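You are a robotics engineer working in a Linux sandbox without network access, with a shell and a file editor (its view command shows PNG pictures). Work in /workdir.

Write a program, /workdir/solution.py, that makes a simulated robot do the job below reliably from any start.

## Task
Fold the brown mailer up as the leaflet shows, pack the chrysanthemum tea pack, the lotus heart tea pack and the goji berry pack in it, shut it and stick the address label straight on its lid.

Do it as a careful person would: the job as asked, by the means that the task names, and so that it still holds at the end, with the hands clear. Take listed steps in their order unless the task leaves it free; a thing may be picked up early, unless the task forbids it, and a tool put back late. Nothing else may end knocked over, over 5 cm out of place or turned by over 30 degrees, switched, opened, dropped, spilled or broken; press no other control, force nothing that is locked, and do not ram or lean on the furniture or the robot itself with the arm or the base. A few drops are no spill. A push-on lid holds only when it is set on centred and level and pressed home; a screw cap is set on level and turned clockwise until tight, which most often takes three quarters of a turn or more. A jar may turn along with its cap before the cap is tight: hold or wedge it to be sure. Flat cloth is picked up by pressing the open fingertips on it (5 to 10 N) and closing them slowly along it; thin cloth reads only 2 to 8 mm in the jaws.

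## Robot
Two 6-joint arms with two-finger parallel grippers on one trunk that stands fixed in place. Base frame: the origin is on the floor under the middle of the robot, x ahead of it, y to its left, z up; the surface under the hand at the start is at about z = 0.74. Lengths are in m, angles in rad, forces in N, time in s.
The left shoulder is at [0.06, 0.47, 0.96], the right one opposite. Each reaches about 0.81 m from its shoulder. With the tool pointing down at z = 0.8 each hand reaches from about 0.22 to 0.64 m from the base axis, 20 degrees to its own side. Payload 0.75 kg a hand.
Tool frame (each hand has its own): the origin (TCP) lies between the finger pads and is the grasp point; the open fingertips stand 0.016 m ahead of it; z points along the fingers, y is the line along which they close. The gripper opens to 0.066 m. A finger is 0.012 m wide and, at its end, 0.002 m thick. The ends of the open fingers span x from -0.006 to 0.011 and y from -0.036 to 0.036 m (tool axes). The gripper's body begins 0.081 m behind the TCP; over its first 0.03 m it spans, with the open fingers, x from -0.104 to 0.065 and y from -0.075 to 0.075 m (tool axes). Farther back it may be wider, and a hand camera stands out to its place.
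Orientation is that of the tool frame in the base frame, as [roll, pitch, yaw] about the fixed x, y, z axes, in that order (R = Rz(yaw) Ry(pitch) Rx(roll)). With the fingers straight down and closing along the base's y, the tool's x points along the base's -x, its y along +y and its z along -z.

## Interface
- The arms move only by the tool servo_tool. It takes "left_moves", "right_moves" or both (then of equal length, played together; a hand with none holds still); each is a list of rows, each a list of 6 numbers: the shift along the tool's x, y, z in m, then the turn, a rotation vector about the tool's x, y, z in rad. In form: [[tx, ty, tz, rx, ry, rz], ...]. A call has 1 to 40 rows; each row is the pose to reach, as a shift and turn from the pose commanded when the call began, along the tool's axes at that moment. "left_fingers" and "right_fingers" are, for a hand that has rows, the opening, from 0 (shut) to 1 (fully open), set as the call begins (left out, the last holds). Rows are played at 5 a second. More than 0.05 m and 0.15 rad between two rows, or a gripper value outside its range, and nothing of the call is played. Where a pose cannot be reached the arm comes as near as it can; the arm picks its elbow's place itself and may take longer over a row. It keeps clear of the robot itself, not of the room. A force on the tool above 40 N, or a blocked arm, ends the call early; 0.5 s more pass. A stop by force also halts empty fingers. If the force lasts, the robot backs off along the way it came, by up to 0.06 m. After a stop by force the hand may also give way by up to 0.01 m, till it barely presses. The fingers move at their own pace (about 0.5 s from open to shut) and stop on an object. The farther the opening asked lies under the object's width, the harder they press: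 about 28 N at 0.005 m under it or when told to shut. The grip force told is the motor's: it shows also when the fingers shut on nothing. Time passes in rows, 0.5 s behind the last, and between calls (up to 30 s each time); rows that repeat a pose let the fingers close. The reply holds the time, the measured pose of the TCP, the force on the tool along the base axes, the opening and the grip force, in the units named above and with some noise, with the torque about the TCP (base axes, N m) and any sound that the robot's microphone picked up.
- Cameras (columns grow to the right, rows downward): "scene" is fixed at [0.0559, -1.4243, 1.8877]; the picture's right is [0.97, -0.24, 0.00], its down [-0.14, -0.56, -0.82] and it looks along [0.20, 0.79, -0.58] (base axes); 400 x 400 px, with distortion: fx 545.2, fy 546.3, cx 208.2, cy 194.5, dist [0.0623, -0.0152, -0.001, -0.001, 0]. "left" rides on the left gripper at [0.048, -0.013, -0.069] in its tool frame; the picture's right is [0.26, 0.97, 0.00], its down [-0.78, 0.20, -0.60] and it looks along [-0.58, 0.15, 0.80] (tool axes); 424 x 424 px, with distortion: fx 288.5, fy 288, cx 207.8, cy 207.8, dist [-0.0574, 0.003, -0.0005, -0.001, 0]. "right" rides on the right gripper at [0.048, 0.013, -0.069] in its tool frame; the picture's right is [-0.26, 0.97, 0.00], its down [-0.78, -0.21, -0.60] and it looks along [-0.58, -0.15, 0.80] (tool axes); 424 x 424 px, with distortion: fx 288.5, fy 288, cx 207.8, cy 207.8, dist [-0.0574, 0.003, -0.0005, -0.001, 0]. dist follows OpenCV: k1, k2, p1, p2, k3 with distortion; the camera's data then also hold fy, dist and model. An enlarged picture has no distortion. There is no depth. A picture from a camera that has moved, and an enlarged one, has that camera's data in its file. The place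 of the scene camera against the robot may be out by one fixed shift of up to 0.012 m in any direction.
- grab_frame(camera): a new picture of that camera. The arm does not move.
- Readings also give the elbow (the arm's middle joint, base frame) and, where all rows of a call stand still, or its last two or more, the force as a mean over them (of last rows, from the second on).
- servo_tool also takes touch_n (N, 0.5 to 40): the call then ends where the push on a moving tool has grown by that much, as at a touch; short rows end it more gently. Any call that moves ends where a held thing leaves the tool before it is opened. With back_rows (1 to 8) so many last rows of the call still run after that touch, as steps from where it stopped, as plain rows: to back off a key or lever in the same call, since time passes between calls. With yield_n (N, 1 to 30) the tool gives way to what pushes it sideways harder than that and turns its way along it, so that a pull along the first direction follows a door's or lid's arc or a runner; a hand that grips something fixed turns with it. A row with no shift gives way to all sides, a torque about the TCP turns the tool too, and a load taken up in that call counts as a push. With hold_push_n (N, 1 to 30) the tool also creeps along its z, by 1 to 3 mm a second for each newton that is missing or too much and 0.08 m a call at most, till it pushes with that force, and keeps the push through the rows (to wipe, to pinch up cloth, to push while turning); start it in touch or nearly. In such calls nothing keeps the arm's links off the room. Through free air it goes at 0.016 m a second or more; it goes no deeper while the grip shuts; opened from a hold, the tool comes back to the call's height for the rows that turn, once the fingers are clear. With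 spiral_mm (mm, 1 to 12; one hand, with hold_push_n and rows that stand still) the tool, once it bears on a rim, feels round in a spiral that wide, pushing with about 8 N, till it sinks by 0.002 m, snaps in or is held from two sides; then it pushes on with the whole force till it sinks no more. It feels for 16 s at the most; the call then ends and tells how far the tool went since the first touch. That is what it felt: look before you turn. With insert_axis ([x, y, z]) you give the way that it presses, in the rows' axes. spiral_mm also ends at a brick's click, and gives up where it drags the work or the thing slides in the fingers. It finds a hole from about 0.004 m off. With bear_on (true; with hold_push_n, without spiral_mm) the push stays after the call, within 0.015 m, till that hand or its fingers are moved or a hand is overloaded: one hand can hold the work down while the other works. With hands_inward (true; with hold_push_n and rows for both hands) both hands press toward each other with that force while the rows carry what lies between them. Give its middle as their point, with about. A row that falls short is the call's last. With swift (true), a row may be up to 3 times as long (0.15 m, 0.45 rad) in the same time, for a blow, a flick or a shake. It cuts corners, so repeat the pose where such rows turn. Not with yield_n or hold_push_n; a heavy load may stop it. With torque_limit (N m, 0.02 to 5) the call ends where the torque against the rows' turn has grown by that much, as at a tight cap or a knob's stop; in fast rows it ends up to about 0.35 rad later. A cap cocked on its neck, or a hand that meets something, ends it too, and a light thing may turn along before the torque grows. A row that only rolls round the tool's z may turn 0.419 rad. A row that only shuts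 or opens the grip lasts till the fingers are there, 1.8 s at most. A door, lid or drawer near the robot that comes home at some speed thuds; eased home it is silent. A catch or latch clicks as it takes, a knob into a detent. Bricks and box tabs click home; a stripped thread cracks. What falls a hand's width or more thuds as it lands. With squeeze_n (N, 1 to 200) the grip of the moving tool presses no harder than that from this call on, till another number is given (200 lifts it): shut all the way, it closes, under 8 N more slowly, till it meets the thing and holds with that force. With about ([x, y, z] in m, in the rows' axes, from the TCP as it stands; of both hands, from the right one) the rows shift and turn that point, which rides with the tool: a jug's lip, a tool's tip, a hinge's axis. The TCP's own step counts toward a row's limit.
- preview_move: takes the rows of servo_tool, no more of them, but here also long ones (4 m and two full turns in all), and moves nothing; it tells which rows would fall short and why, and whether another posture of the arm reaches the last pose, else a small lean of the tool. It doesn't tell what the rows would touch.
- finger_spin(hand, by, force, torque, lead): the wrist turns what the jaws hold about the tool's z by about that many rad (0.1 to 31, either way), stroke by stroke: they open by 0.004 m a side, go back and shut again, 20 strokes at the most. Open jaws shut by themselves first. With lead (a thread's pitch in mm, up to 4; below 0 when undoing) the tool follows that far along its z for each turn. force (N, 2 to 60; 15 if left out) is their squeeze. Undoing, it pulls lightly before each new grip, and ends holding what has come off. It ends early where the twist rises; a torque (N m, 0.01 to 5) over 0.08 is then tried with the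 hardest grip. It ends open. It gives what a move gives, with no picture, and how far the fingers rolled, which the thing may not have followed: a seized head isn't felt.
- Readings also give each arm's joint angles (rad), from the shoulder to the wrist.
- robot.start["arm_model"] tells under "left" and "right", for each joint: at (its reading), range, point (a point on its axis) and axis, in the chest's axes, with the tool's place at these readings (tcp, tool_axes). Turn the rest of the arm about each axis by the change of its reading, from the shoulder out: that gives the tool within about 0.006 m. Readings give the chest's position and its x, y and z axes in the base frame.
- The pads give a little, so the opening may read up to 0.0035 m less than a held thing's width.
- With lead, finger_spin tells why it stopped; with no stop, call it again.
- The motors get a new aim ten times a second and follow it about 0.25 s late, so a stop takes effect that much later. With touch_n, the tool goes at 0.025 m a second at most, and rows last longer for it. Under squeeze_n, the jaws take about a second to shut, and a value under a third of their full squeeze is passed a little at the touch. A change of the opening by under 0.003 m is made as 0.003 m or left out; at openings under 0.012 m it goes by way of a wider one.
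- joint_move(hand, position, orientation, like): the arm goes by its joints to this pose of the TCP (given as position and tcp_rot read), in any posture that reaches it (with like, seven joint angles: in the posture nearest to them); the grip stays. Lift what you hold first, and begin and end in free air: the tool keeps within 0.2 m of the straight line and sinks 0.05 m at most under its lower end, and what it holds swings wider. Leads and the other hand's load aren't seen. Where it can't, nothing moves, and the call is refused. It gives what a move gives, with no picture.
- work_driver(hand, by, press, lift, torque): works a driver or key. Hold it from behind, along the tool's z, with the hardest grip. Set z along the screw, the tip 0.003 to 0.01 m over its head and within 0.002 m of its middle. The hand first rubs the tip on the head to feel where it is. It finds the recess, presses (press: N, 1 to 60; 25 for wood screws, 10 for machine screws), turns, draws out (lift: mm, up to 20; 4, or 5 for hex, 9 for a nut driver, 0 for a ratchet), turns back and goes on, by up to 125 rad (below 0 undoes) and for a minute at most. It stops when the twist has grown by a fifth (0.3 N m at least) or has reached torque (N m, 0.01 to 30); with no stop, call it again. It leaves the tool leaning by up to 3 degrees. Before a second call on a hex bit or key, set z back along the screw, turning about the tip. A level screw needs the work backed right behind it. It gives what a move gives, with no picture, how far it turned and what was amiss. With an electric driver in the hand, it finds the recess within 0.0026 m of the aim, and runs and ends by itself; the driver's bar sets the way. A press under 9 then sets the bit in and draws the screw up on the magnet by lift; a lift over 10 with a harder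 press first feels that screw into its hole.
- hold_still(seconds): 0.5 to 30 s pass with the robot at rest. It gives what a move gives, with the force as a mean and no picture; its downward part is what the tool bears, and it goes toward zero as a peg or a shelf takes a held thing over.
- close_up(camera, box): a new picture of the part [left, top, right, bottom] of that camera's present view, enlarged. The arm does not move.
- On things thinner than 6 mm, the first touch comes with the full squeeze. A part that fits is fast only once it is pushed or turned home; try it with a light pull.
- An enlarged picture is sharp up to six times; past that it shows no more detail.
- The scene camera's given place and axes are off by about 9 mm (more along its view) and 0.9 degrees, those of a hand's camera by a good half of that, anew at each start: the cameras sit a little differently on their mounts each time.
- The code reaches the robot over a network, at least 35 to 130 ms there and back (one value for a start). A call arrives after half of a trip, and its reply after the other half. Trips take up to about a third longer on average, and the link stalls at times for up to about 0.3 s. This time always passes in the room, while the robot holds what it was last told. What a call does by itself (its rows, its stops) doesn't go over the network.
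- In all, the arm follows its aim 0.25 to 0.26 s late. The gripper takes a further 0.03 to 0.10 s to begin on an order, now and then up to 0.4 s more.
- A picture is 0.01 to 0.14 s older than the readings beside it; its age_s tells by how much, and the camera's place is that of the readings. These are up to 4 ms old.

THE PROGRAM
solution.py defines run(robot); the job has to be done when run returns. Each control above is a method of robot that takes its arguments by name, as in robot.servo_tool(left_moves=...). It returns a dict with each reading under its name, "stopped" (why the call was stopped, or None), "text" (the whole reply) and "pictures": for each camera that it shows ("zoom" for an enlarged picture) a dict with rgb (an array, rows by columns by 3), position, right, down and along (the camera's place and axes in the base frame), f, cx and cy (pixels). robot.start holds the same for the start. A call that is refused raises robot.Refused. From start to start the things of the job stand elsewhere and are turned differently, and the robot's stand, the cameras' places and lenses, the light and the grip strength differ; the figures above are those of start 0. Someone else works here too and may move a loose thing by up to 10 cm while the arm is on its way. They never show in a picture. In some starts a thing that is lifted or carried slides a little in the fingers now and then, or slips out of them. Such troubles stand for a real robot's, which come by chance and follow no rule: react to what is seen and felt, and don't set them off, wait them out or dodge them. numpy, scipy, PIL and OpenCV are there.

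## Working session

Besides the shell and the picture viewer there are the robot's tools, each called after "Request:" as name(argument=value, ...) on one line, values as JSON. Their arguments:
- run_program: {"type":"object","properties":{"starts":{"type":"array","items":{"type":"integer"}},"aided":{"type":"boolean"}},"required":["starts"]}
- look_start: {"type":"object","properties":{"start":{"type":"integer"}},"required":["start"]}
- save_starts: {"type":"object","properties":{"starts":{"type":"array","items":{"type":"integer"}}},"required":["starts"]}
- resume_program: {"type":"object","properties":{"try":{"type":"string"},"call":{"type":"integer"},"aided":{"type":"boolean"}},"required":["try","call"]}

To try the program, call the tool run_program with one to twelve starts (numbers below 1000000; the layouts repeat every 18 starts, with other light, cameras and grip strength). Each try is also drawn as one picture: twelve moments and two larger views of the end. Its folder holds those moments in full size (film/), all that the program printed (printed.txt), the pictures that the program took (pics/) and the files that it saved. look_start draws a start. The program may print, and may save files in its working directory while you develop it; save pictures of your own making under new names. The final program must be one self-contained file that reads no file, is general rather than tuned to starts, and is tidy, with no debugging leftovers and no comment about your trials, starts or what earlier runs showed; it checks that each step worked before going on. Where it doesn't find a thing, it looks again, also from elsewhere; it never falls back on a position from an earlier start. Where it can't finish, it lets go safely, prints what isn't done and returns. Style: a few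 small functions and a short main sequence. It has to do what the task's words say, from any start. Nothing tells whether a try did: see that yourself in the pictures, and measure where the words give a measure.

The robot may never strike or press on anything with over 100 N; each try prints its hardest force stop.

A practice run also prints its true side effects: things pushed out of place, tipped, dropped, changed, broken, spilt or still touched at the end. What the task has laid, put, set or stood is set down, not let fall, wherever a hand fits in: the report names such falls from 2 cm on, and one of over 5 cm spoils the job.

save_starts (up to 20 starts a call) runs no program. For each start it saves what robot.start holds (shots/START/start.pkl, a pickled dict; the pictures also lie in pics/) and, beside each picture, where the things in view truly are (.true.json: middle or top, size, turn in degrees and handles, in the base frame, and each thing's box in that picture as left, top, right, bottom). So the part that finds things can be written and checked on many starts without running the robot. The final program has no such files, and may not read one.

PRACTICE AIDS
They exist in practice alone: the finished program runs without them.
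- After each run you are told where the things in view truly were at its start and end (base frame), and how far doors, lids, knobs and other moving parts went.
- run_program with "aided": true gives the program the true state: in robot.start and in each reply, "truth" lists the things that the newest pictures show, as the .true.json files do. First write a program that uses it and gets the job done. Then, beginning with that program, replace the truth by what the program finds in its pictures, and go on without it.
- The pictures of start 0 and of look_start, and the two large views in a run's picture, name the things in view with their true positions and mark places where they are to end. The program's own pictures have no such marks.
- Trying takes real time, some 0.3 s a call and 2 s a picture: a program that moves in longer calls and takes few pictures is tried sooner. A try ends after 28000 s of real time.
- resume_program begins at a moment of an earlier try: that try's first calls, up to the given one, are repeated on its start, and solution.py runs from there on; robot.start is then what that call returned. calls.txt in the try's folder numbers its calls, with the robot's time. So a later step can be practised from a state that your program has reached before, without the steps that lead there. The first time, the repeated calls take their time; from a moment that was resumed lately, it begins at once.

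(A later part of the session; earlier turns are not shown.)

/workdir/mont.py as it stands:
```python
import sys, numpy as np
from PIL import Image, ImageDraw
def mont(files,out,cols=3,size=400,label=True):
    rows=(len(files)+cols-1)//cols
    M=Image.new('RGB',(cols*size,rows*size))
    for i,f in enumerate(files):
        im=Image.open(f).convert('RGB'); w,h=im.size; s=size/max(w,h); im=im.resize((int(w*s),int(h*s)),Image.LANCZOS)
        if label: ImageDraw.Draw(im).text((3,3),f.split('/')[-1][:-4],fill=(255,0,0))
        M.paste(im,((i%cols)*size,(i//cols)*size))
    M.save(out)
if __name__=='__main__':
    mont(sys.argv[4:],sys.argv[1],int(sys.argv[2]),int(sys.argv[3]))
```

View /workdir/pics/a.png

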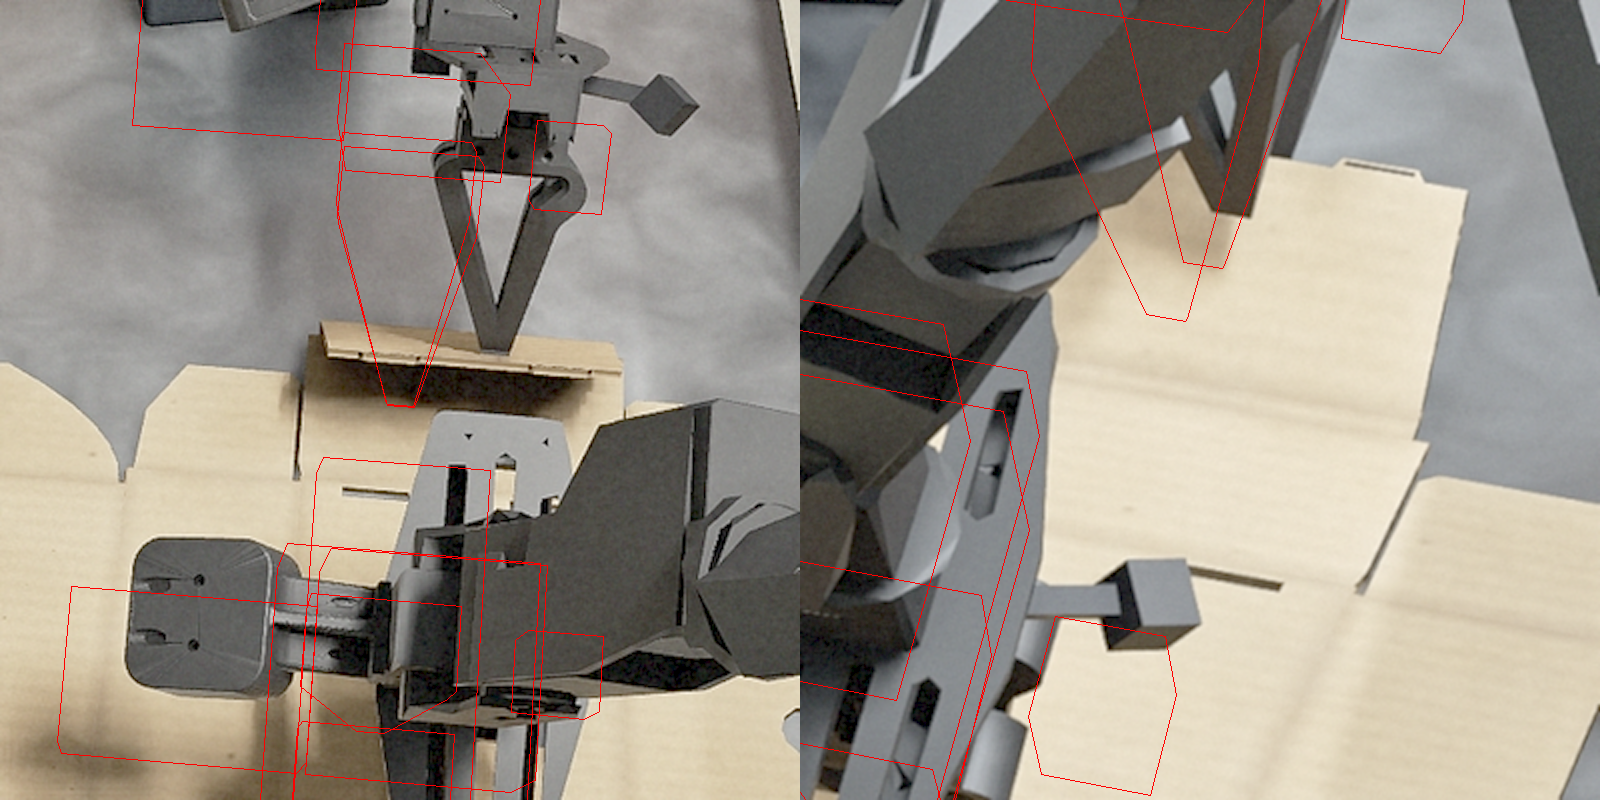

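```bash
cd /workdir; ls; wc -l dev/*; cat mk.sh last.sh
```

```text
__pycache__
dev
geo.py
last.sh
mk.sh
mont.py
pics
runs
shots
solution.py
start0
   13 dev/an1.py
   21 dev/an10.py
   29 dev/an11.py
   11 dev/an12.py
   15 dev/an13.py
    9 dev/an14.py
   15 dev/an2.py
   12 dev/an3.py
   12 dev/an4.py
   45 dev/an5.py
   33 dev/an6.py
    8 dev/an7.py
   39 dev/an8.py
   18 dev/an9.py
  228 dev/core.py
   44 dev/dev.py
   17 dev/e1.py
   11 dev/e2.py
   23 dev/e3.py
   24 dev/e4.py
   21 dev/e5.py
   11 dev/e6.py
   23 dev/e7.py
   19 dev/e8.py
   31 dev/e9.py
   13 dev/kin0.py
  107 dev/lib.py
   22 dev/model.py
   31 dev/sel.py
   78 dev/vis0.py
   79 dev/viz.py
 1062 total
#!/bin/bash
cd /workdir; cat dev/core.py dev/dev.py "$@" > solution.py; python3 -m py_compile solution.py
#!/bin/bash
# last.sh [ncols size skip]: log + montage of the last run
cd /workdir; d=$(ls -d runs/* | tail -1); echo $d; grep -v "^view" $d/log.txt | cut -c1-230
f=$(ls $d/pics/*.png | grep -v "/000_" | tail -n ${3:-12}); [ -n "$f" ] && python3 mont.py pics/a.png ${1:-3} ${2:-400} $f
```

```bash
cd /workdir; cat dev/core.py
```

```text
import numpy as np, cv2
from scipy.spatial.transform import Rotation as Ro
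SIDE={'left':1,'right':-1}
OTHER={'left':'right','right':'left'}
inv=np.linalg.inv; norm=np.linalg.norm; rad=np.radians; deg=np.degrees
def Rz(a): c,s=np.cos(a),np.sin(a); return np.array([[c,-s,0],[s,c,0],[0,0,1.]])
def Ry(a): c,s=np.cos(a),np.sin(a); return np.array([[c,0,s],[0,1,0],[-s,0,c]])
def Rx(a): c,s=np.cos(a),np.sin(a); return np.array([[1,0,0],[0,c,-s],[0,s,c]])
def T(R=np.eye(3),p=(0,0,0)):
    M=np.eye(4); M[:3,:3]=R; M[:3,3]=p; return M
def expT(x): return T(cv2.Rodrigues(np.array(x[3:],float))[0],x[:3])
def logT(M): return np.r_[M[:3,3],Ro.from_matrix(M[:3,:3]).as_rotvec()]
def app(M,P): return np.asarray(P)@M[:3,:3].T+M[:3,3]
def unit(v): v=np.array(v,float); return v/norm(v)
def tool(z,x):
    z=unit(z); x=np.array(x,float); x=unit(x-z*(x@z)); return np.column_stack([x,np.cross(z,x),z])
def elev(az,el): return np.array([np.cos(rad(az))*np.cos(rad(el)),np.sin(rad(az))*np.cos(rad(el)),-np.sin(rad(el))])
def interp(A,B,ds=0.02,da=0.12,n=None):
    rv=logT(inv(A)@B)[3:]; d=B[:3,3]-A[:3,3]
    if n is None: n=max(1,int(np.ceil(max(norm(d)/ds,norm(rv)/da))))
    return [T(A[:3,:3]@cv2.Rodrigues(rv*k/n)[0],A[:3,3]+d*k/n) for k in range(1,n+1)]
LIM=np.array([[-3.054,3.054],[-1.815,1.2217],[0.035,3.1067],[-3.054,3.054],[-1.8326,2.199],[-3.054,3.054]])
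def chain(hand,q):
    s=-SIDE[hand]; B=Rz(s*q[0]); sh=np.array([0.06,-s*0.47,0.96]); el=sh+B@Ry(q[1])@[0.0595,0,0.3]; F=B@Ry(q[1]+q[2]); w=el+F@[0,0,0.3]
    R=F@Rz(s*q[3])@Ry(q[4])@Rz(s*q[5])
    return T(R,w+0.1998*R[:,2]),sh,el,w
def fk(hand,q): return chain(hand,q)[0]
def ik(hand,M,near=None):
    s=-SIDE[hand]; R=M[:3,:3]; w=M[:3,3]-0.1998*R[:,2]-[0.06,-s*0.47,0.96]
    a=np.arctan2(w[1],w[0]); L=np.hypot(0.0595,0.3); b=np.arctan2(0.0595,0.3); c=(w@w-L*L-0.09)/(2*L*0.3)
    if abs(c)>1: return None
    e=np.arccos(c); q1=np.arctan2(np.hypot(w[0],w[1]),w[2])-np.arctan2(0.3*np.sin(e),L+0.3*np.cos(e))-b
    W=(Rz(a)@Ry(q1+e+b)).T@R
    Q=[np.array([s*a,q1,e+b,s*np.arctan2(g*W[1,2],g*W[0,2]),g*np.arccos(np.clip(W[2,2],-1,1)),s*np.arctan2(g*W[2,1],-g*W[2,0])]) for g in (1,-1)]
    if near is None: return Q[0]
    return min((near+(q-near+np.pi)%(2*np.pi)-np.pi for q in Q),key=lambda q:np.abs(q-near).sum())
def okq(q,m=0.05): return q is not None and (q>LIM[:,0]+m).all() and (q<LIM[:,1]-m).all()
def gravity(h,q):
    M,sh,el,w=chain(h,q); d=Rz(-SIDE[h]*q[0])[:,0]
    return 9.81*((0.6*(el-sh)+0.75*((el+w)/2-sh)+0.9*(w+0.1*M[:3,2]-sh))@d)
def friction(h,q):
    g=gravity(h,q); return np.array([2.,5+1.4*g,8,1.5,3,2.5])/1000,np.array([0,2.6*g-10,0,0,0,0])/1000
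class Unreachable(Exception): pass
DOWN=tool([0,0,-1],[-1,0,0])
class Rig:
    def __init__(s,robot):
        s.robot=robot; s.last=robot.start
        s.off={h:np.zeros(6) for h in SIDE}; s.mount={}; s.lag={h:np.zeros((2,6)) for h in SIDE}; s.way={h:np.zeros(6) for h in SIDE}
        s.cmd={h:T(DOWN,s.read(h)[:3,3]) for h in SIDE}; s.aim={h:s.readq(h) for h in SIDE}
    def call(s,name,**k):
        r=getattr(s.robot,name)(**k)
        if 'left_position' in r: s.last=r
        return r
    def read(s,h): return T(Ro.from_euler('xyz',s.last[h+'_tcp_rot']).as_matrix(),s.last[h+'_position'])
    def readq(s,h):
        q=np.delete(s.last[h+'_joint angles'],2); p=ik(h,s.read(h),q)
        return p if p is not None and np.abs(p-q).max()<0.02 else q
    def q(s,h): return s.readq(h)+s.off[h]
    def pose(s,h): return fk(h,s.q(h))
    def goal(s,h): return fk(h,s.aim[h]+s.off[h])
    def joints(s,h,poses):
        q=s.aim[h]+s.off[h]; out=[]
        for M in poses:
            q=ik(h,M,q)
            if q is None or not okq(q-s.off[h],0.0): raise Unreachable(f'{h} {M[:3,3]} {q}')
            out.append(q)
        return out
    def playq(s,paths,**k):
        n=max(map(len,paths.values())); cmds={}; aims={}
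        for h,p in paths.items():
            cmds[h]=[]; aims[h]=[]; a=s.aim[h]; way=s.way[h]
            for q in list(p)+[p[-1]]*(n-len(p)):
                q=q-s.off[h]; way=np.clip(way+(q-a)/0.003,-1,1); a=q; F,sag=friction(h,q)
                lag=s.lag[h]; cmds[h].append(fk(h,q+F*way-sag+lag[0]*(1-way)/2+lag[1]*(1+way)/2)); aims[h].append((a,way))
        rows=[]; at=dict(s.cmd)
        for i in range(n):
            m=max(len(interp(at[h],cmds[h][i],0.048,0.145)) for h in paths); parts={h:interp(at[h],cmds[h][i],n=m) for h in paths}
            rows+=[(i,{h:parts[h][j] for h in paths}) for j in range(m)]; at=rows[-1][1]
        for i in range(0,len(rows),40):
            part=rows[i:i+40]
            r=s.call('servo_tool',**k,**{h+'_moves':[logT(inv(s.cmd[h])@c[h]).tolist() for _,c in part] for h in paths})
            for h in paths: s.cmd[h]=part[-1][1][h]; s.aim[h],s.way[h]=aims[h][part[-1][0]]
            if r['stopped']:
                s.say('STOP',r['stopped'])
                for h in paths: s.cmd[h]=s.read(h); s.aim[h]=s.readq(h); s.way[h]=np.zeros(6)
                return False
        return True
    def line(s,h,goals,ds=0.025,da=0.12):
        A=s.goal(h); out=[]
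        for B in goals if isinstance(goals,list) else [goals]: out+=interp(A,B,ds,da); A=B
        return s.joints(h,out)
    def swing(s,h,goals,ds=0.04,da=0.135):
        qa=s.aim[h]+s.off[h]; out=[]
        for G in goals if isinstance(goals,list) else [goals]:
            qb=ik(h,G) if G.ndim==2 else G
            if not okq(qb,0.0): raise Unreachable(f'{h} {G} {qb}')
            Q=np.linspace(qa,qb,41); P=[fk(h,q) for q in Q]; cost=np.cumsum([0]+[max(norm(d[:3])/ds,norm(d[3:])/da) for d in (logT(inv(a)@b) for a,b in zip(P,P[1:]))])
            n=max(1,int(np.ceil(cost[-1]))); out+=[qa+(qb-qa)*t for t in np.interp(np.arange(1,n+1)/n*cost[-1],cost,np.linspace(0,1,41))]; qa=qb
        return out
    def go(s,ds=0.025,da=0.12,**k): return s.playq({h:s.line(h,k.pop(h),ds,da) for h in SIDE if h in k},**k)
    def fly(s,**k): return s.playq({h:s.swing(h,k.pop(h)) for h in SIDE if h in k},**k)
    def grip(s,n=2,**k): return s.playq({h:[s.aim[h]+s.off[h]]*n for h in k},**{h+'_fingers':w for h,w in k.items()})
    def trim(s,*hands,n=4,tol=0.0012):
        for i in range(n):
            todo=[h for h in hands if norm(s.pose(h)[:3,3]-s.goal(h)[:3,3])>tol]
            if not todo: break
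            for h in todo:
                e=s.aim[h]-s.readq(h); way=s.way[h]
                for k,d in enumerate((-1,1)): s.lag[h][k]=np.clip(s.lag[h][k]+e*(way*d>0.9)*[1,1,1,0.5,1,0.5],-0.02,0.02)
                s.way[h]=np.where((e*way<0.9*np.abs(e))&(np.abs(e)>[.002,.002,.002,.01,.003,.02]),np.sign(e),way)
            s.playq({h:[s.aim[h]+s.off[h]] for h in todo}); s.say('  trim',*[(h[0],((s.pose(h)-s.goal(h))[:3,3]*1000).round(1),((s.readq(h)-s.aim[h])*1000).round().astype(int)) for h in todo])
    def sync(s,h):
        M=s.read(h); p=M[:3,3].round(4); r=Ro.from_matrix(M[:3,:3]).as_euler('xyz').round(3)
        s.call('joint_move',hand=h,position=p.tolist(),orientation=r.tolist()); s.cmd[h]=T(Ro.from_euler('xyz',r).as_matrix(),p); s.aim[h]=ik(h,s.cmd[h],s.readq(h)); s.way[h]=np.zeros(6)
    def pic(s,cam): return s.call('grab_frame',camera=cam)['pictures'][cam]
    def say(s,*a): pass
# ---- vision
def camT(c): return T(Ro.from_matrix(np.column_stack([c['right'],c['down'],c['along']])).as_matrix(),c['position'])
def proj(c,Pc):
    x=Pc[...,0]/Pc[...,2]; y=Pc[...,1]/Pc[...,2]
    if 'dist' in c:
        k1,k2,p1,p2,k3=c['dist']; r=np.minimum(x*x+y*y,2.); g=1+k1*r+k2*r*r+k3*r**3
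        x,y=x*g+2*p1*x*y+p2*(r+2*x*x),y*g+p1*(r+2*y*y)+2*p2*x*y
    return np.stack([c['cx']+c['f']*x,c['cy']+c.get('fy',c['f'])*y],-1)
HALF=[(-113,0),(-115,6.5),(-119,10),(-124,11),(-124,95),(-122,96),(-120.3,124.3),(-106,150),(-66.5,150),(-62.6,146),None,
 (-60.4,152),(-60.4,163.4),None,(-56.3,165),(-53.3,233.5),(-43,233.5),None,(-19.3,233.5),(19.3,233.5),None,(43,233.5),(53.3,233.5),(56.3,165),None,(60.4,163.4),(60.4,152),None,
 (62.6,146),(66.5,150),(106,150),(120.3,124.3),(121.7,102),None,(128.2,96.5),(131.7,105),(138,114),(148,124.3),(162,135),(174.6,142.8),(211.7,142.8),(232,87.6),None,(240,82.5),(275,82.5),(282.3,81),(290.4,75.8),(295,69),(297.3,60),(297.3,0),None,
 (18.5,89.2),(43.5,89.2),(43.5,94.2),(18.5,94.2),(18.5,89.2),None,(-43.5,89.2),(-18.5,89.2),(-18.5,94.2),(-43.5,94.2),(-43.5,89.2)]
def outline(step=4):
    P=[];N=[];K=[]
    for i,(a,b) in enumerate(zip(HALF,HALF[1:])):
        if a is None or b is None: continue
        a=np.array(a,float);b=np.array(b,float);L=np.linalg.norm(b-a);n=max(1,int(L/step)); d=(b-a)/L
        for t in (np.arange(n)+.5)/n:
            for s in (1,-1):
                p=a+t*(b-a); P.append([p[0]/1000,s*p[1]/1000,0.003]); N.append([-d[1],s*d[0],0]); K.append(i>=len(HALF)-11)
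    return np.array(P),np.array(N),np.array(K)
OP,ON,OK=outline()
def samp(im,p): p=p.astype(np.float32); return cv2.remap(im,p[...,0],p[...,1],cv2.INTER_LINEAR,borderMode=cv2.BORDER_REPLICATE)
def feat(c):
    f=c['rgb'].astype(np.float32); return f[...,0]*0.7+f[...,1]*0.3-f[...,2], f.max(2)
def fitcam(c,CB,sig=(0.01,)*3+(0.06,)*3,coarse=40,mask=None):
    F,V=feat(c); F=cv2.GaussianBlur(F,(0,0),0.7); H,W=F.shape; CB0=CB.copy(); sig=np.array(sig)
    def pts(CB):
        Pc=app(CB,OP); p=proj(c,Pc); t=proj(c,app(CB,OP+1e-4*np.cross(ON,[0,0,1])))-p; n=np.stack([-t[:,1],t[:,0]],1); n/=np.linalg.norm(n,axis=1)[:,None]+1e-12
        n*=np.sign(((proj(c,app(CB,OP+1e-4*ON))-p)*n).sum(1))[:,None]
        ok=(Pc[:,2]>0.03)&(np.abs(Pc[:,:2]/Pc[:,2:]).max(1)<1)&(p>3).all(1)&(p<W-4).all(1)
        return p,n,ok
    if coarse:
        G=cv2.GaussianBlur(F,(0,0),2.5); gx=cv2.Sobel(G,-1,1,0)/8; gy=cv2.Sobel(G,-1,0,1)/8; g=np.hypot(gx,gy); k=(cv2.erode(V,np.ones((9,9)))>25)/(g+2); gx*=k;gy*=k
        best=(-1,)
        d=np.stack(np.meshgrid(np.arange(-coarse,coarse+1,2),np.arange(-coarse,coarse+1,2)),-1).reshape(-1,2)
        for rz in np.arange(-0.09,0.091,0.03):
            M=T(Rz(rz))@CB; p,n,ok=pts(M); ok&=~OK
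            if ok.sum()<10: continue
            q=p[ok][None]+d[:,None]; s=-(samp(gx,q)*n[ok,0]+samp(gy,q)*n[ok,1]).sum(1); i=s.argmax()
            if s[i]>best[0]: best=(s[i],T(Ry(d[i,0]/c['f']*0.85)@Rx(-d[i,1]/c['f']*0.85))@M)
        if best[0]>0: CB=best[1]
    for rng in [12,10,8,6,4,3,3,2.5,2.5]:
        p,n,ok=pts(CB)
        if rng>4: ok&=~OK
        if ok.sum()<10: return None
        s=np.arange(-rng-1,rng+1.01,0.5); q=p[ok,None]+n[ok,None]*s[None,:,None]; f=samp(F,q); g=f[:,:-4]-f[:,4:]; s=s[2:-2]
        i=np.clip((g*np.exp(-0.3*(s/rng)**2)).argmax(1),1,len(s)-2); r=np.arange(len(i)); a,b_,d=g[r,i-1],g[r,i],g[r,i+1]
        off=s[i]+0.25*np.clip((a-d)/(a-2*b_+d-1e-6),-2,2); e=p[ok]+n[ok]*off[:,None]
        w=np.clip((b_-5)/10,0,1)*(samp(V,(e+n[ok]*7)[None])[0]>35)
        for it in range(2):
            p0=proj(c,app(CB,OP[ok])); res=((e-p0)*n[ok]).sum(1)
            J=np.stack([((proj(c,app(expT(1e-5*np.eye(6)[k])@CB,OP[ok]))-p0)*n[ok]).sum(1)/1e-5 for k in range(6)],1)
            ww=w/(1+(res/(rng/5))**2)**2/1.0**2; x0=logT(CB@inv(CB0)); A=J.T@(J*ww[:,None])+np.diag(1/sig**2)
            CB=expT(np.linalg.solve(A,J.T@(ww*res)-x0/sig**2))@CB
    good=(w>0.5)&(np.abs(res)<1)
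    return dict(CB=CB,n=int(good.sum()),of=int((w>0.5).sum()),rms=np.sqrt(np.mean(res[good]**2)),info=A,P=OP[ok][good],e=e[good],nn=n[ok][good])

def finger_edges(w):
    out=[]; t=np.linspace(0.12,0.9,10)[:,None]
    for s in (1,-1):
        A=np.array([0.008,s*(w/2+0.002),0.0155]); Ai=np.array([0.008,s*w/2,0.0155]); Bi=np.array([-0.0018,s*w/2,0.0155]); mid=np.array([0.003,s*(w/2+0.003),0])
        out+=[(a+t*(b-a),mid) for a,b in [(A,A+0.035*np.array([0.198,s*0.442,-1])),(Ai,Bi),(Bi,Bi+0.04*np.array([-0.364,s*0.101,-1]))]]
    return out
def fit_fingers(pics,X,w):
    """camera mount from the outline of the open fingers; returns mount and information"""
    c=pics[0]; V=cv2.GaussianBlur(np.mean([p['rgb'].mean(2) for p in pics],0).astype(np.float32),(0,0),0.7); E=finger_edges(w); P=np.vstack([e for e,m in E]); x=np.zeros(6)
    prior=np.diag(1/np.array([.005]*3+[.012]*3)**2); at=lambda x,P:proj(c,app(inv(X@expT(x)),P))
    for rng in [45,30,20,12,6,4,3]:
        p=at(x,P); N=[]
        for e,m in E:
            a=at(x,e); d=a[-1]-a[0]; n=unit([-d[1],d[0]]); N+=[n*np.sign(n@(a[0]-at(x,m)))]*len(e)
        N=np.array(N); s=np.arange(-rng,rng+.1,.25); f=samp(V,p[:,None]+N[:,None]*s[None,:,None]); g=(f[:,8:]-f[:,:-8])*(f[:,:-8]<90)
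        off=s[4:-4][g.argmax(1)]; w=(g.max(1)>15)&(p>3).all(1)&(p<V.shape[0]-4).all(1)
        J=np.stack([((at(x+1e-5*d,P)-p)*N).sum(1)/1e-5 for d in np.eye(6)],1); dx=np.zeros(6)
        for it in range(5):
            ww=w/(1+((off-J@dx)/(rng/5))**2)/(1+rng/5)**2; A=J.T@(J*ww[:,None]); dx=np.linalg.solve(A+prior,J.T@(ww*off)-prior@x)
        x=x+dx
    return X@expT(x),A
def nominal_mount(h):
    s=SIDE[h]; return T(Ro.from_matrix([[0.256*s,-0.7758,-0.5767],[0.9667,0.2055*s,0.1525*s],[0,-0.5966,0.8026]]).as_matrix(),[0.0478,-0.0127*s,-0.0696])
def planar(x): return T(Rz(x[2]),[x[0],x[1],0])
def solve_calibration(views,fingers,B0):
    sig=np.r_[.05,.05,.2,np.tile([.015,.005,.008,.025,.04,.02,.005,.005,.005,.012,.012,.012],2)]; x=np.zeros(27); at={'left':3,'right':15}
    def errors(x):
        out=[]
        for h,q,f in views:
            o=at[h]; out.append(logT(inv(fk(h,q+x[o:o+6])@nominal_mount(h)@expT(x[o+6:o+12]))@B0@planar(x)@inv(f['CB'])))
        return out+[logT(inv(fingers[h][0])@nominal_mount(h)@expT(x[at[h]+6:at[h]+12])) for h in SIDE]
    W=[inv(inv(f['info'])*0.3+np.diag([2e-7]*3+[2e-6]*3)) for h,q,f in views]+[fingers[h][1] for h in SIDE]
    for it in range(7):
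        e=np.array(errors(x))
        if it<3: J=np.stack([(np.array(errors(x+1e-5*d))-e)/1e-5 for d in np.eye(27)],2)
        A=np.diag(1/sig**2); g=-x/sig**2; chi=[a@w@a for a,w in zip(e,W)]
        for a,j,w,c in zip(e,J,W,chi): w=w/(1+c/15*(it>1)); A+=j.T@w@j; g-=j.T@w@a
        x+=np.linalg.solve(A,g)
    return B0@planar(x),{h:x[at[h]:at[h]+6] for h in SIDE},{h:nominal_mount(h)@expT(x[at[h]+6:at[h]+12]) for h in SIDE},np.array(chi)
LOOKS=[((0.30,-0.14,1.02),150,68,180),((0.34,-0.17,0.91),140,45,180),((0.38,-0.17,0.91),160,45,270),((0.29,-0.29,0.89),90,48,240),((0.35,-0.13,0.93),80,80,210),((0.33,-0.15,0.92),350,52,330)]
def mirror(M,h): 
    if h=='right': return M
    S=np.diag([1.,-1,1,1]); return S@M@S
def calibrate(g,B0):
    views=[]; pics={h:[] for h in SIDE}
    for p,az,el,a in LOOKS:
        M=T(tool(elev(az,el),elev(a,0)),p); g.fly(left=mirror(M,'left'),right=M,left_fingers=1,right_fingers=1); g.call('hold_still',seconds=0.5)
        for h in SIDE:
            c=g.pic(h); pics[h].append(c); f=fitcam(c,inv(camT(c))@B0)
            g.say('view',h,f and (f['n'],f['of']))
            if f and f['n']>60 and f['n']>0.85*f['of']: views.append((h,g.readq(h),f))
    fingers={h:fit_fingers(pics[h],nominal_mount(h),g.last[h+'_width']) for h in SIDE}
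    B,g.off,g.mount,chi=solve_calibration(views,fingers,B0); g.say('calib',chi.round(0),g.off,logT(inv(B0)@B))
    return B
```

```bash
cd /workdir; cat dev/dev.py dev/model.py dev/viz.py
```

```text
# ---- development harness
import pickle, os, traceback
np.set_printoptions(precision=3,suppress=True,linewidth=220)
class Dev(Rig):
    KEEP=None
    def __init__(s,robot):
        s.f=open('log.txt','w'); s.log=[('start',{},robot.start)]; s.truth=robot.start.get('truth'); s.n0=0; s.marks={}
        super().__init__(robot); s.scene=robot.start['pictures'].get('scene'); s.fix=np.eye(4)
    def say(s,*a): print(*a,file=s.f,flush=True)
    def call(s,name,**k):
        r=super().call(name,**k)
        if 'truth' in r: s.truth=r['truth']
        s.log.append((name,k,dict(r,state=s.last,pose={h:s.pose(h) for h in SIDE},goal={h:s.goal(h) for h in SIDE},cmd=dict(s.cmd))))
        return r
    def n(s): return s.n0+len(s.log)-1
    def mark(s,name):
        s.call('hold_still',seconds=0.5); s.say('MARK',name,s.n(),'t',s.last['clock'])
        d={k:v for k,v in s.__dict__.items() if k not in('robot','f','log')}; d['n0']=s.n(); pickle.dump(d,open(f'mark_{name}.pkl','wb'))
    def resume(s,run,name):
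        last=s.last; s.__dict__.update(pickle.load(open(f'/workdir/runs/{run}/mark_{name}.pkl','rb'))); s.last=last
    def thing(s,n):
        for t in s.truth or []:
            if t['name']==n: return t
    def tbox(s):
        m=s.thing('brown mailer'); return s.fix@T(Rz(rad(m['yaw']+90)),[m['centre'][0],m['centre'][1],0.74])
    def zoom(s,P,half,cam='scene'):
        c=s.scene; p=app(inv(camT(c)),P); u,v=proj(c,p); h=min(half*c['f']/p[2],199); u=np.clip(u,h,399-h); v=np.clip(v,h,399-h)
        return s.call('close_up',camera=cam,box=[u-h,v-h,u+h,v+h])['pictures']['zoom']
    def st(s,tag,*hands,tip=(0.003,0,0.0155)):
        m=s.thing('brown mailer'); ab=lambda n:''.join(w[0] for w in n.split()[2:]).upper(); o=f'{tag} #{s.n()}'
        B=s.tbox() if m else s.B
        for h in hands: o+=f' {h[0]}{(app(inv(B)@s.pose(h),tip)*1000).round(1)} F{np.round(s.last[h+"_ft_force"]).astype(int)} w{s.last[h+"_width"]*1000:.1f}'
        if m: o+=f" box{(logT(inv(s.B)@B)[[0,1]]*1000).round().astype(int)}{deg(logT(inv(s.B)@B)[5]):.0f} t{m['tilt']} z{m['centre'][2]*1000-740:.0f} "+' '.join(f"{ab(t['name'])}={t['now']:.0f}" for t in sorted(s.truth,key=lambda t:t['name']) if 'now' in t and abs(t['now'])>0.6)
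        if 'sound' in s.last['text']: o+=' SOUND '+[l for l in s.last['text'].split('\n') if 'sound' in l][0]
        s.say(o)
    def begin(s):
        B0=s.tbox(); s.B=calibrate(s,B0); s.fix=s.B@inv(B0); s.mark('cal')
def run(robot):
    g=Dev(robot)
    try: main(g)
    except Exception: g.say(traceback.format_exc())
    finally: pickle.dump(g.log,open('log.pkl','wb'))
def at(B,p,z,x,tip=(0.003,0,0.0155)):
    R=tool(z,x); return B@T(R,np.array(p)/1000-R@tip)
# ---- mailer model (mm in the flat blank; u toward the lid, v to the left)
def both(half): return half+[(u,-v) for u,v in half[::-1]]
PANELS={'base':(None,None,None,both([(-59,98.2),(59,98.2)])),
 'front':('base',(-59,0),(-1,0),both([(-113,0.1),(-115,6.5),(-119,10),(-124,11),(-124,95),(-59,95)])),
 'back':('base',(59,0),(1,0),both([(59,95),(124,95)])),
 'lid':('back',(124,0),(1,0),both([(124,87),(238.7,87)])),
 'tuck':('lid',(238.7,0),(1,0),both([(238.7,82.5),(275,82.5),(282.3,81),(290.4,75.8),(295,69),(297.3,60)]))}
for s_,n_ in ((1,'L'),(-1,'R')):
    ear=[(62.6,95),(62.6,146),(66.5,150),(106,150),(120.3,124.3),(122,95)]
    for name,parent,v,shape in [('fear','front',95,[(-u,v) for u,v in ear[::-1]]),('bear','back',95,ear),
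        ('wing','lid',87,[(126.5,87),(128.2,96.5),(131.7,105),(138,114),(148,124.3),(162,135),(174.6,142.8),(211.7,142.8),(232,87)]),
        ('outer','base',98.2,[(-60.4,98.2),(-60.4,163.4),(60.4,163.4),(60.4,98.2)]),('top','outer'+n_,163.4,[(-56.4,163.4),(-56.1,170.2),(56.1,170.2),(56.4,163.4)]),
        ('inner','top'+n_,170.2,[(-56.1,170.2),(-53.3,233.5),(53.3,233.5),(56.1,170.2)])]:
        PANELS[name+n_]=(parent,(0,s_*v),(0,s_),[(a,s_*b) for a,b in shape[::s_]])
HINGES=list(PANELS)[1:]
def frames(angles):
    F={'base':np.eye(4)}
    for name in HINGES:
        parent,at,out,_=PANELS[name]; R=cv2.Rodrigues(np.array([out[1],-out[0],0.])*rad(angles.get(name,0)))[0]; c=np.array([*at,1.5])/1000
        F[name]=F[parent]@T(R,c-R@c)
    return F
def spot(angles,panel,u,v,z=0): return app(frames(angles)[panel],np.array([u,v,z])/1000)*1000
import sys; sys.path.insert(0,'/workdir/dev')
from core import *
exec(open('/workdir/dev/model.py').read())
from scipy.spatial import ConvexHull, cKDTree
np.set_printoptions(precision=2,suppress=True,linewidth=200)
def bx(x,y,z): return np.array([[a,b,c] for a in x for b in y for c in z],float)
def parts(h,w):
    w=w*500; P={}
    for s in (1,-1):
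        P['finger%d'%s]=np.vstack([bx([-2,8],[s*w,s*(w+2)],[15.5]),bx([-27,22],[s*(w+7),s*(w+33)],[-55]),bx([-27,22],[s*(w+7),s*(w+35)],[-81])])
    P['rail']=bx([-28,25],[-75,75],[-111,-81]); P['motor']=bx([-40,35],[-38,38],[-165,-111]); P['wrist']=bx([-30,30],[-30,30],[-215,-165])
    P['d405']=bx([-104,-28],[-24,24],[-135,-85]); P['cam']=bx([42,66],[-SIDE[h]*15-12,-SIDE[h]*15+12],[-95,-66])
    return {k:v/1000 for k,v in P.items()}
def solids(h,M,w,q=None):
    S={k:app(M,v) for k,v in parts(h,w).items()}
    if q is not None:
        _,sh,el,wr=chain(h,q); R=tool(wr-el,[0.01,0,1]); S['forearm']=app(T(R,el),bx([-.025,.025],[-.03,.03],[0,0.3]))
    return S
def surface(V,step=0.005):
    out=[V]
    for t in ConvexHull(V).simplices:
        a,b,c=V[t]; n=int(max(norm(a-b),norm(a-c),norm(b-c))/step)+1; i,j=np.mgrid[:n+1,:n+1]; k=i+j<=n
        out.append(a+np.outer(i[k]/n,b-a)+np.outer(j[k]/n,c-a))
    return np.vstack(out)
_G={}
def grid(name,step=3):
    if name not in _G:
        P=np.array(PANELS[name][3],np.float32); lo=P.min(0); hi=P.max(0)
        G=[(u,v) for u in np.arange(lo[0],hi[0],step*2) for v in np.arange(lo[1],hi[1],step*2) if cv2.pointPolygonTest(P,(float(u),float(v)),False)>=0]
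        for a,b in zip(P,np.roll(P,1,0)): G+=list(np.linspace(a,b,int(norm(a-b)/2)+2))
        _G[name]=np.c_[np.array(G),np.full(len(G),1.5)]/1000
    return _G[name]
def sdist(V,P):
    E=ConvexHull(V).equations; return (P@E[:,:3].T+E[:,3]).max(1).min()
def clear(B,ang,hands,lim=0.008):
    """list of near things: hands={h:(M,w)}"""
    F=frames(ang); out=[]; S={}
    for h,(M,w) in hands.items():
        q=ik(h,M)
        if not okq(q): out.append(f'{h[0]}:REACH {q}'); q=None
        elif abs(q[4])<0.2: out.append(f'{h[0]}:sing{q[4]:.2f}')
        S[h]=solids(h,M,w,q)
        for k,V in S[h].items():
            for n in PANELS:
                d=sdist(V,app(B@F[n],grid(n)))-0.0015
                if d<(0.003 if 'fing' in k else lim): out.append(f'{h[0]}.{k}-{n}:{d*1000:.0f}')
            z=V[:,2].min()-0.74
            if z<(0 if 'fing' in k else lim): out.append(f'{h[0]}.{k}-table:{z*1000:.0f}')
            P=surface(V,0.02); d=np.maximum(P[:,0]-0.16,P[:,2]-0.833).min()
            if d<0.02 and k!='forearm': out.append(f'{h[0]}.{k}-platform:{d*1000:.0f}')
    if len(S)==2:
        best=min((sdist(V,surface(U,0.01)),a,b) for a,V in S['left'].items() for b,U in S['right'].items())
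        if best[0]<0.03: out.append(f'hands {best[1]}-{best[2]}:{best[0]*1000:.0f}')
    return out
def render(B,ang,hands,eye,look=(0,0,0.05),f=700,n=400):
    C=B@T(tool(np.array(look)-eye,np.cross(np.array(look)-eye,[0,0,1])),eye); c=dict(f=f,cx=n/2,cy=n/2); im=np.full((n,n,3),200,np.uint8); F=frames(ang); tri=[]
    for name in PANELS: tri.append((app(B@F[name],np.c_[PANELS[name][3],np.full(len(PANELS[name][3]),1.5)]/1000),(220,180,110)))
    for h,(M,w) in hands.items():
        q=ik(h,M)
        for V in solids(h,M,w,q).values(): tri+=[(V[t],(90,90,160) if h=='left' else (160,90,90)) for t in ConvexHull(V).simplices]
    Z=np.full((n,n),9.); ys,xs=np.mgrid[:n,:n]; ray=np.stack([(xs-n/2)/f,(ys-n/2)/f,np.ones((n,n))],-1)
    for P,col in tri:
        Pc=app(inv(C),P)
        if Pc[:,2].min()<0.02: continue
        N=np.cross(Pc-Pc.mean(0),np.roll(Pc,1,0)-Pc.mean(0)).sum(0)
        if norm(N)<1e-9: continue
        N=unit(N); m=np.zeros((n,n),np.uint8); p=proj(c,Pc).round().astype(np.int32); cv2.fillPoly(m,[p],1)
        if col[0]==220: cv2.polylines(m,[p],True,2)
        z=(Pc[0]@N)/(ray@N+1e-9); k=(m>0)&(z<Z)&(z>0); Z[k]=z[k]; im[k]=np.array(col)*(0.55+0.45*abs(N@unit([.3,.5,.8]))); im[k&(m==2)]=40
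    return im
def overlay(c,S,k=2):
    im=cv2.resize(c['rgb'],None,fx=k,fy=k,interpolation=cv2.INTER_CUBIC); im=(255*(im/255.)**0.55).astype(np.uint8)
    for V in S.values():
        p=(proj(c,app(inv(camT(c)),V))*k).astype(np.int32); cv2.polylines(im,[cv2.convexHull(p)],True,(255,0,0),1)
    return im
def at(B,p,z,x,tip=(0.003,0,0.0155)):
    R=tool(z,x); return B@T(R,np.array(p)/1000-R@tip)
def save(ims,cols=4,name='a'):
    ims=list(ims)+[ims[0]*0]*(-len(ims)%cols); cv2.imwrite(f'/workdir/pics/{name}.png',np.vstack([np.hstack(ims[i:i+cols]) for i in range(0,len(ims),cols)])[...,::-1])
```

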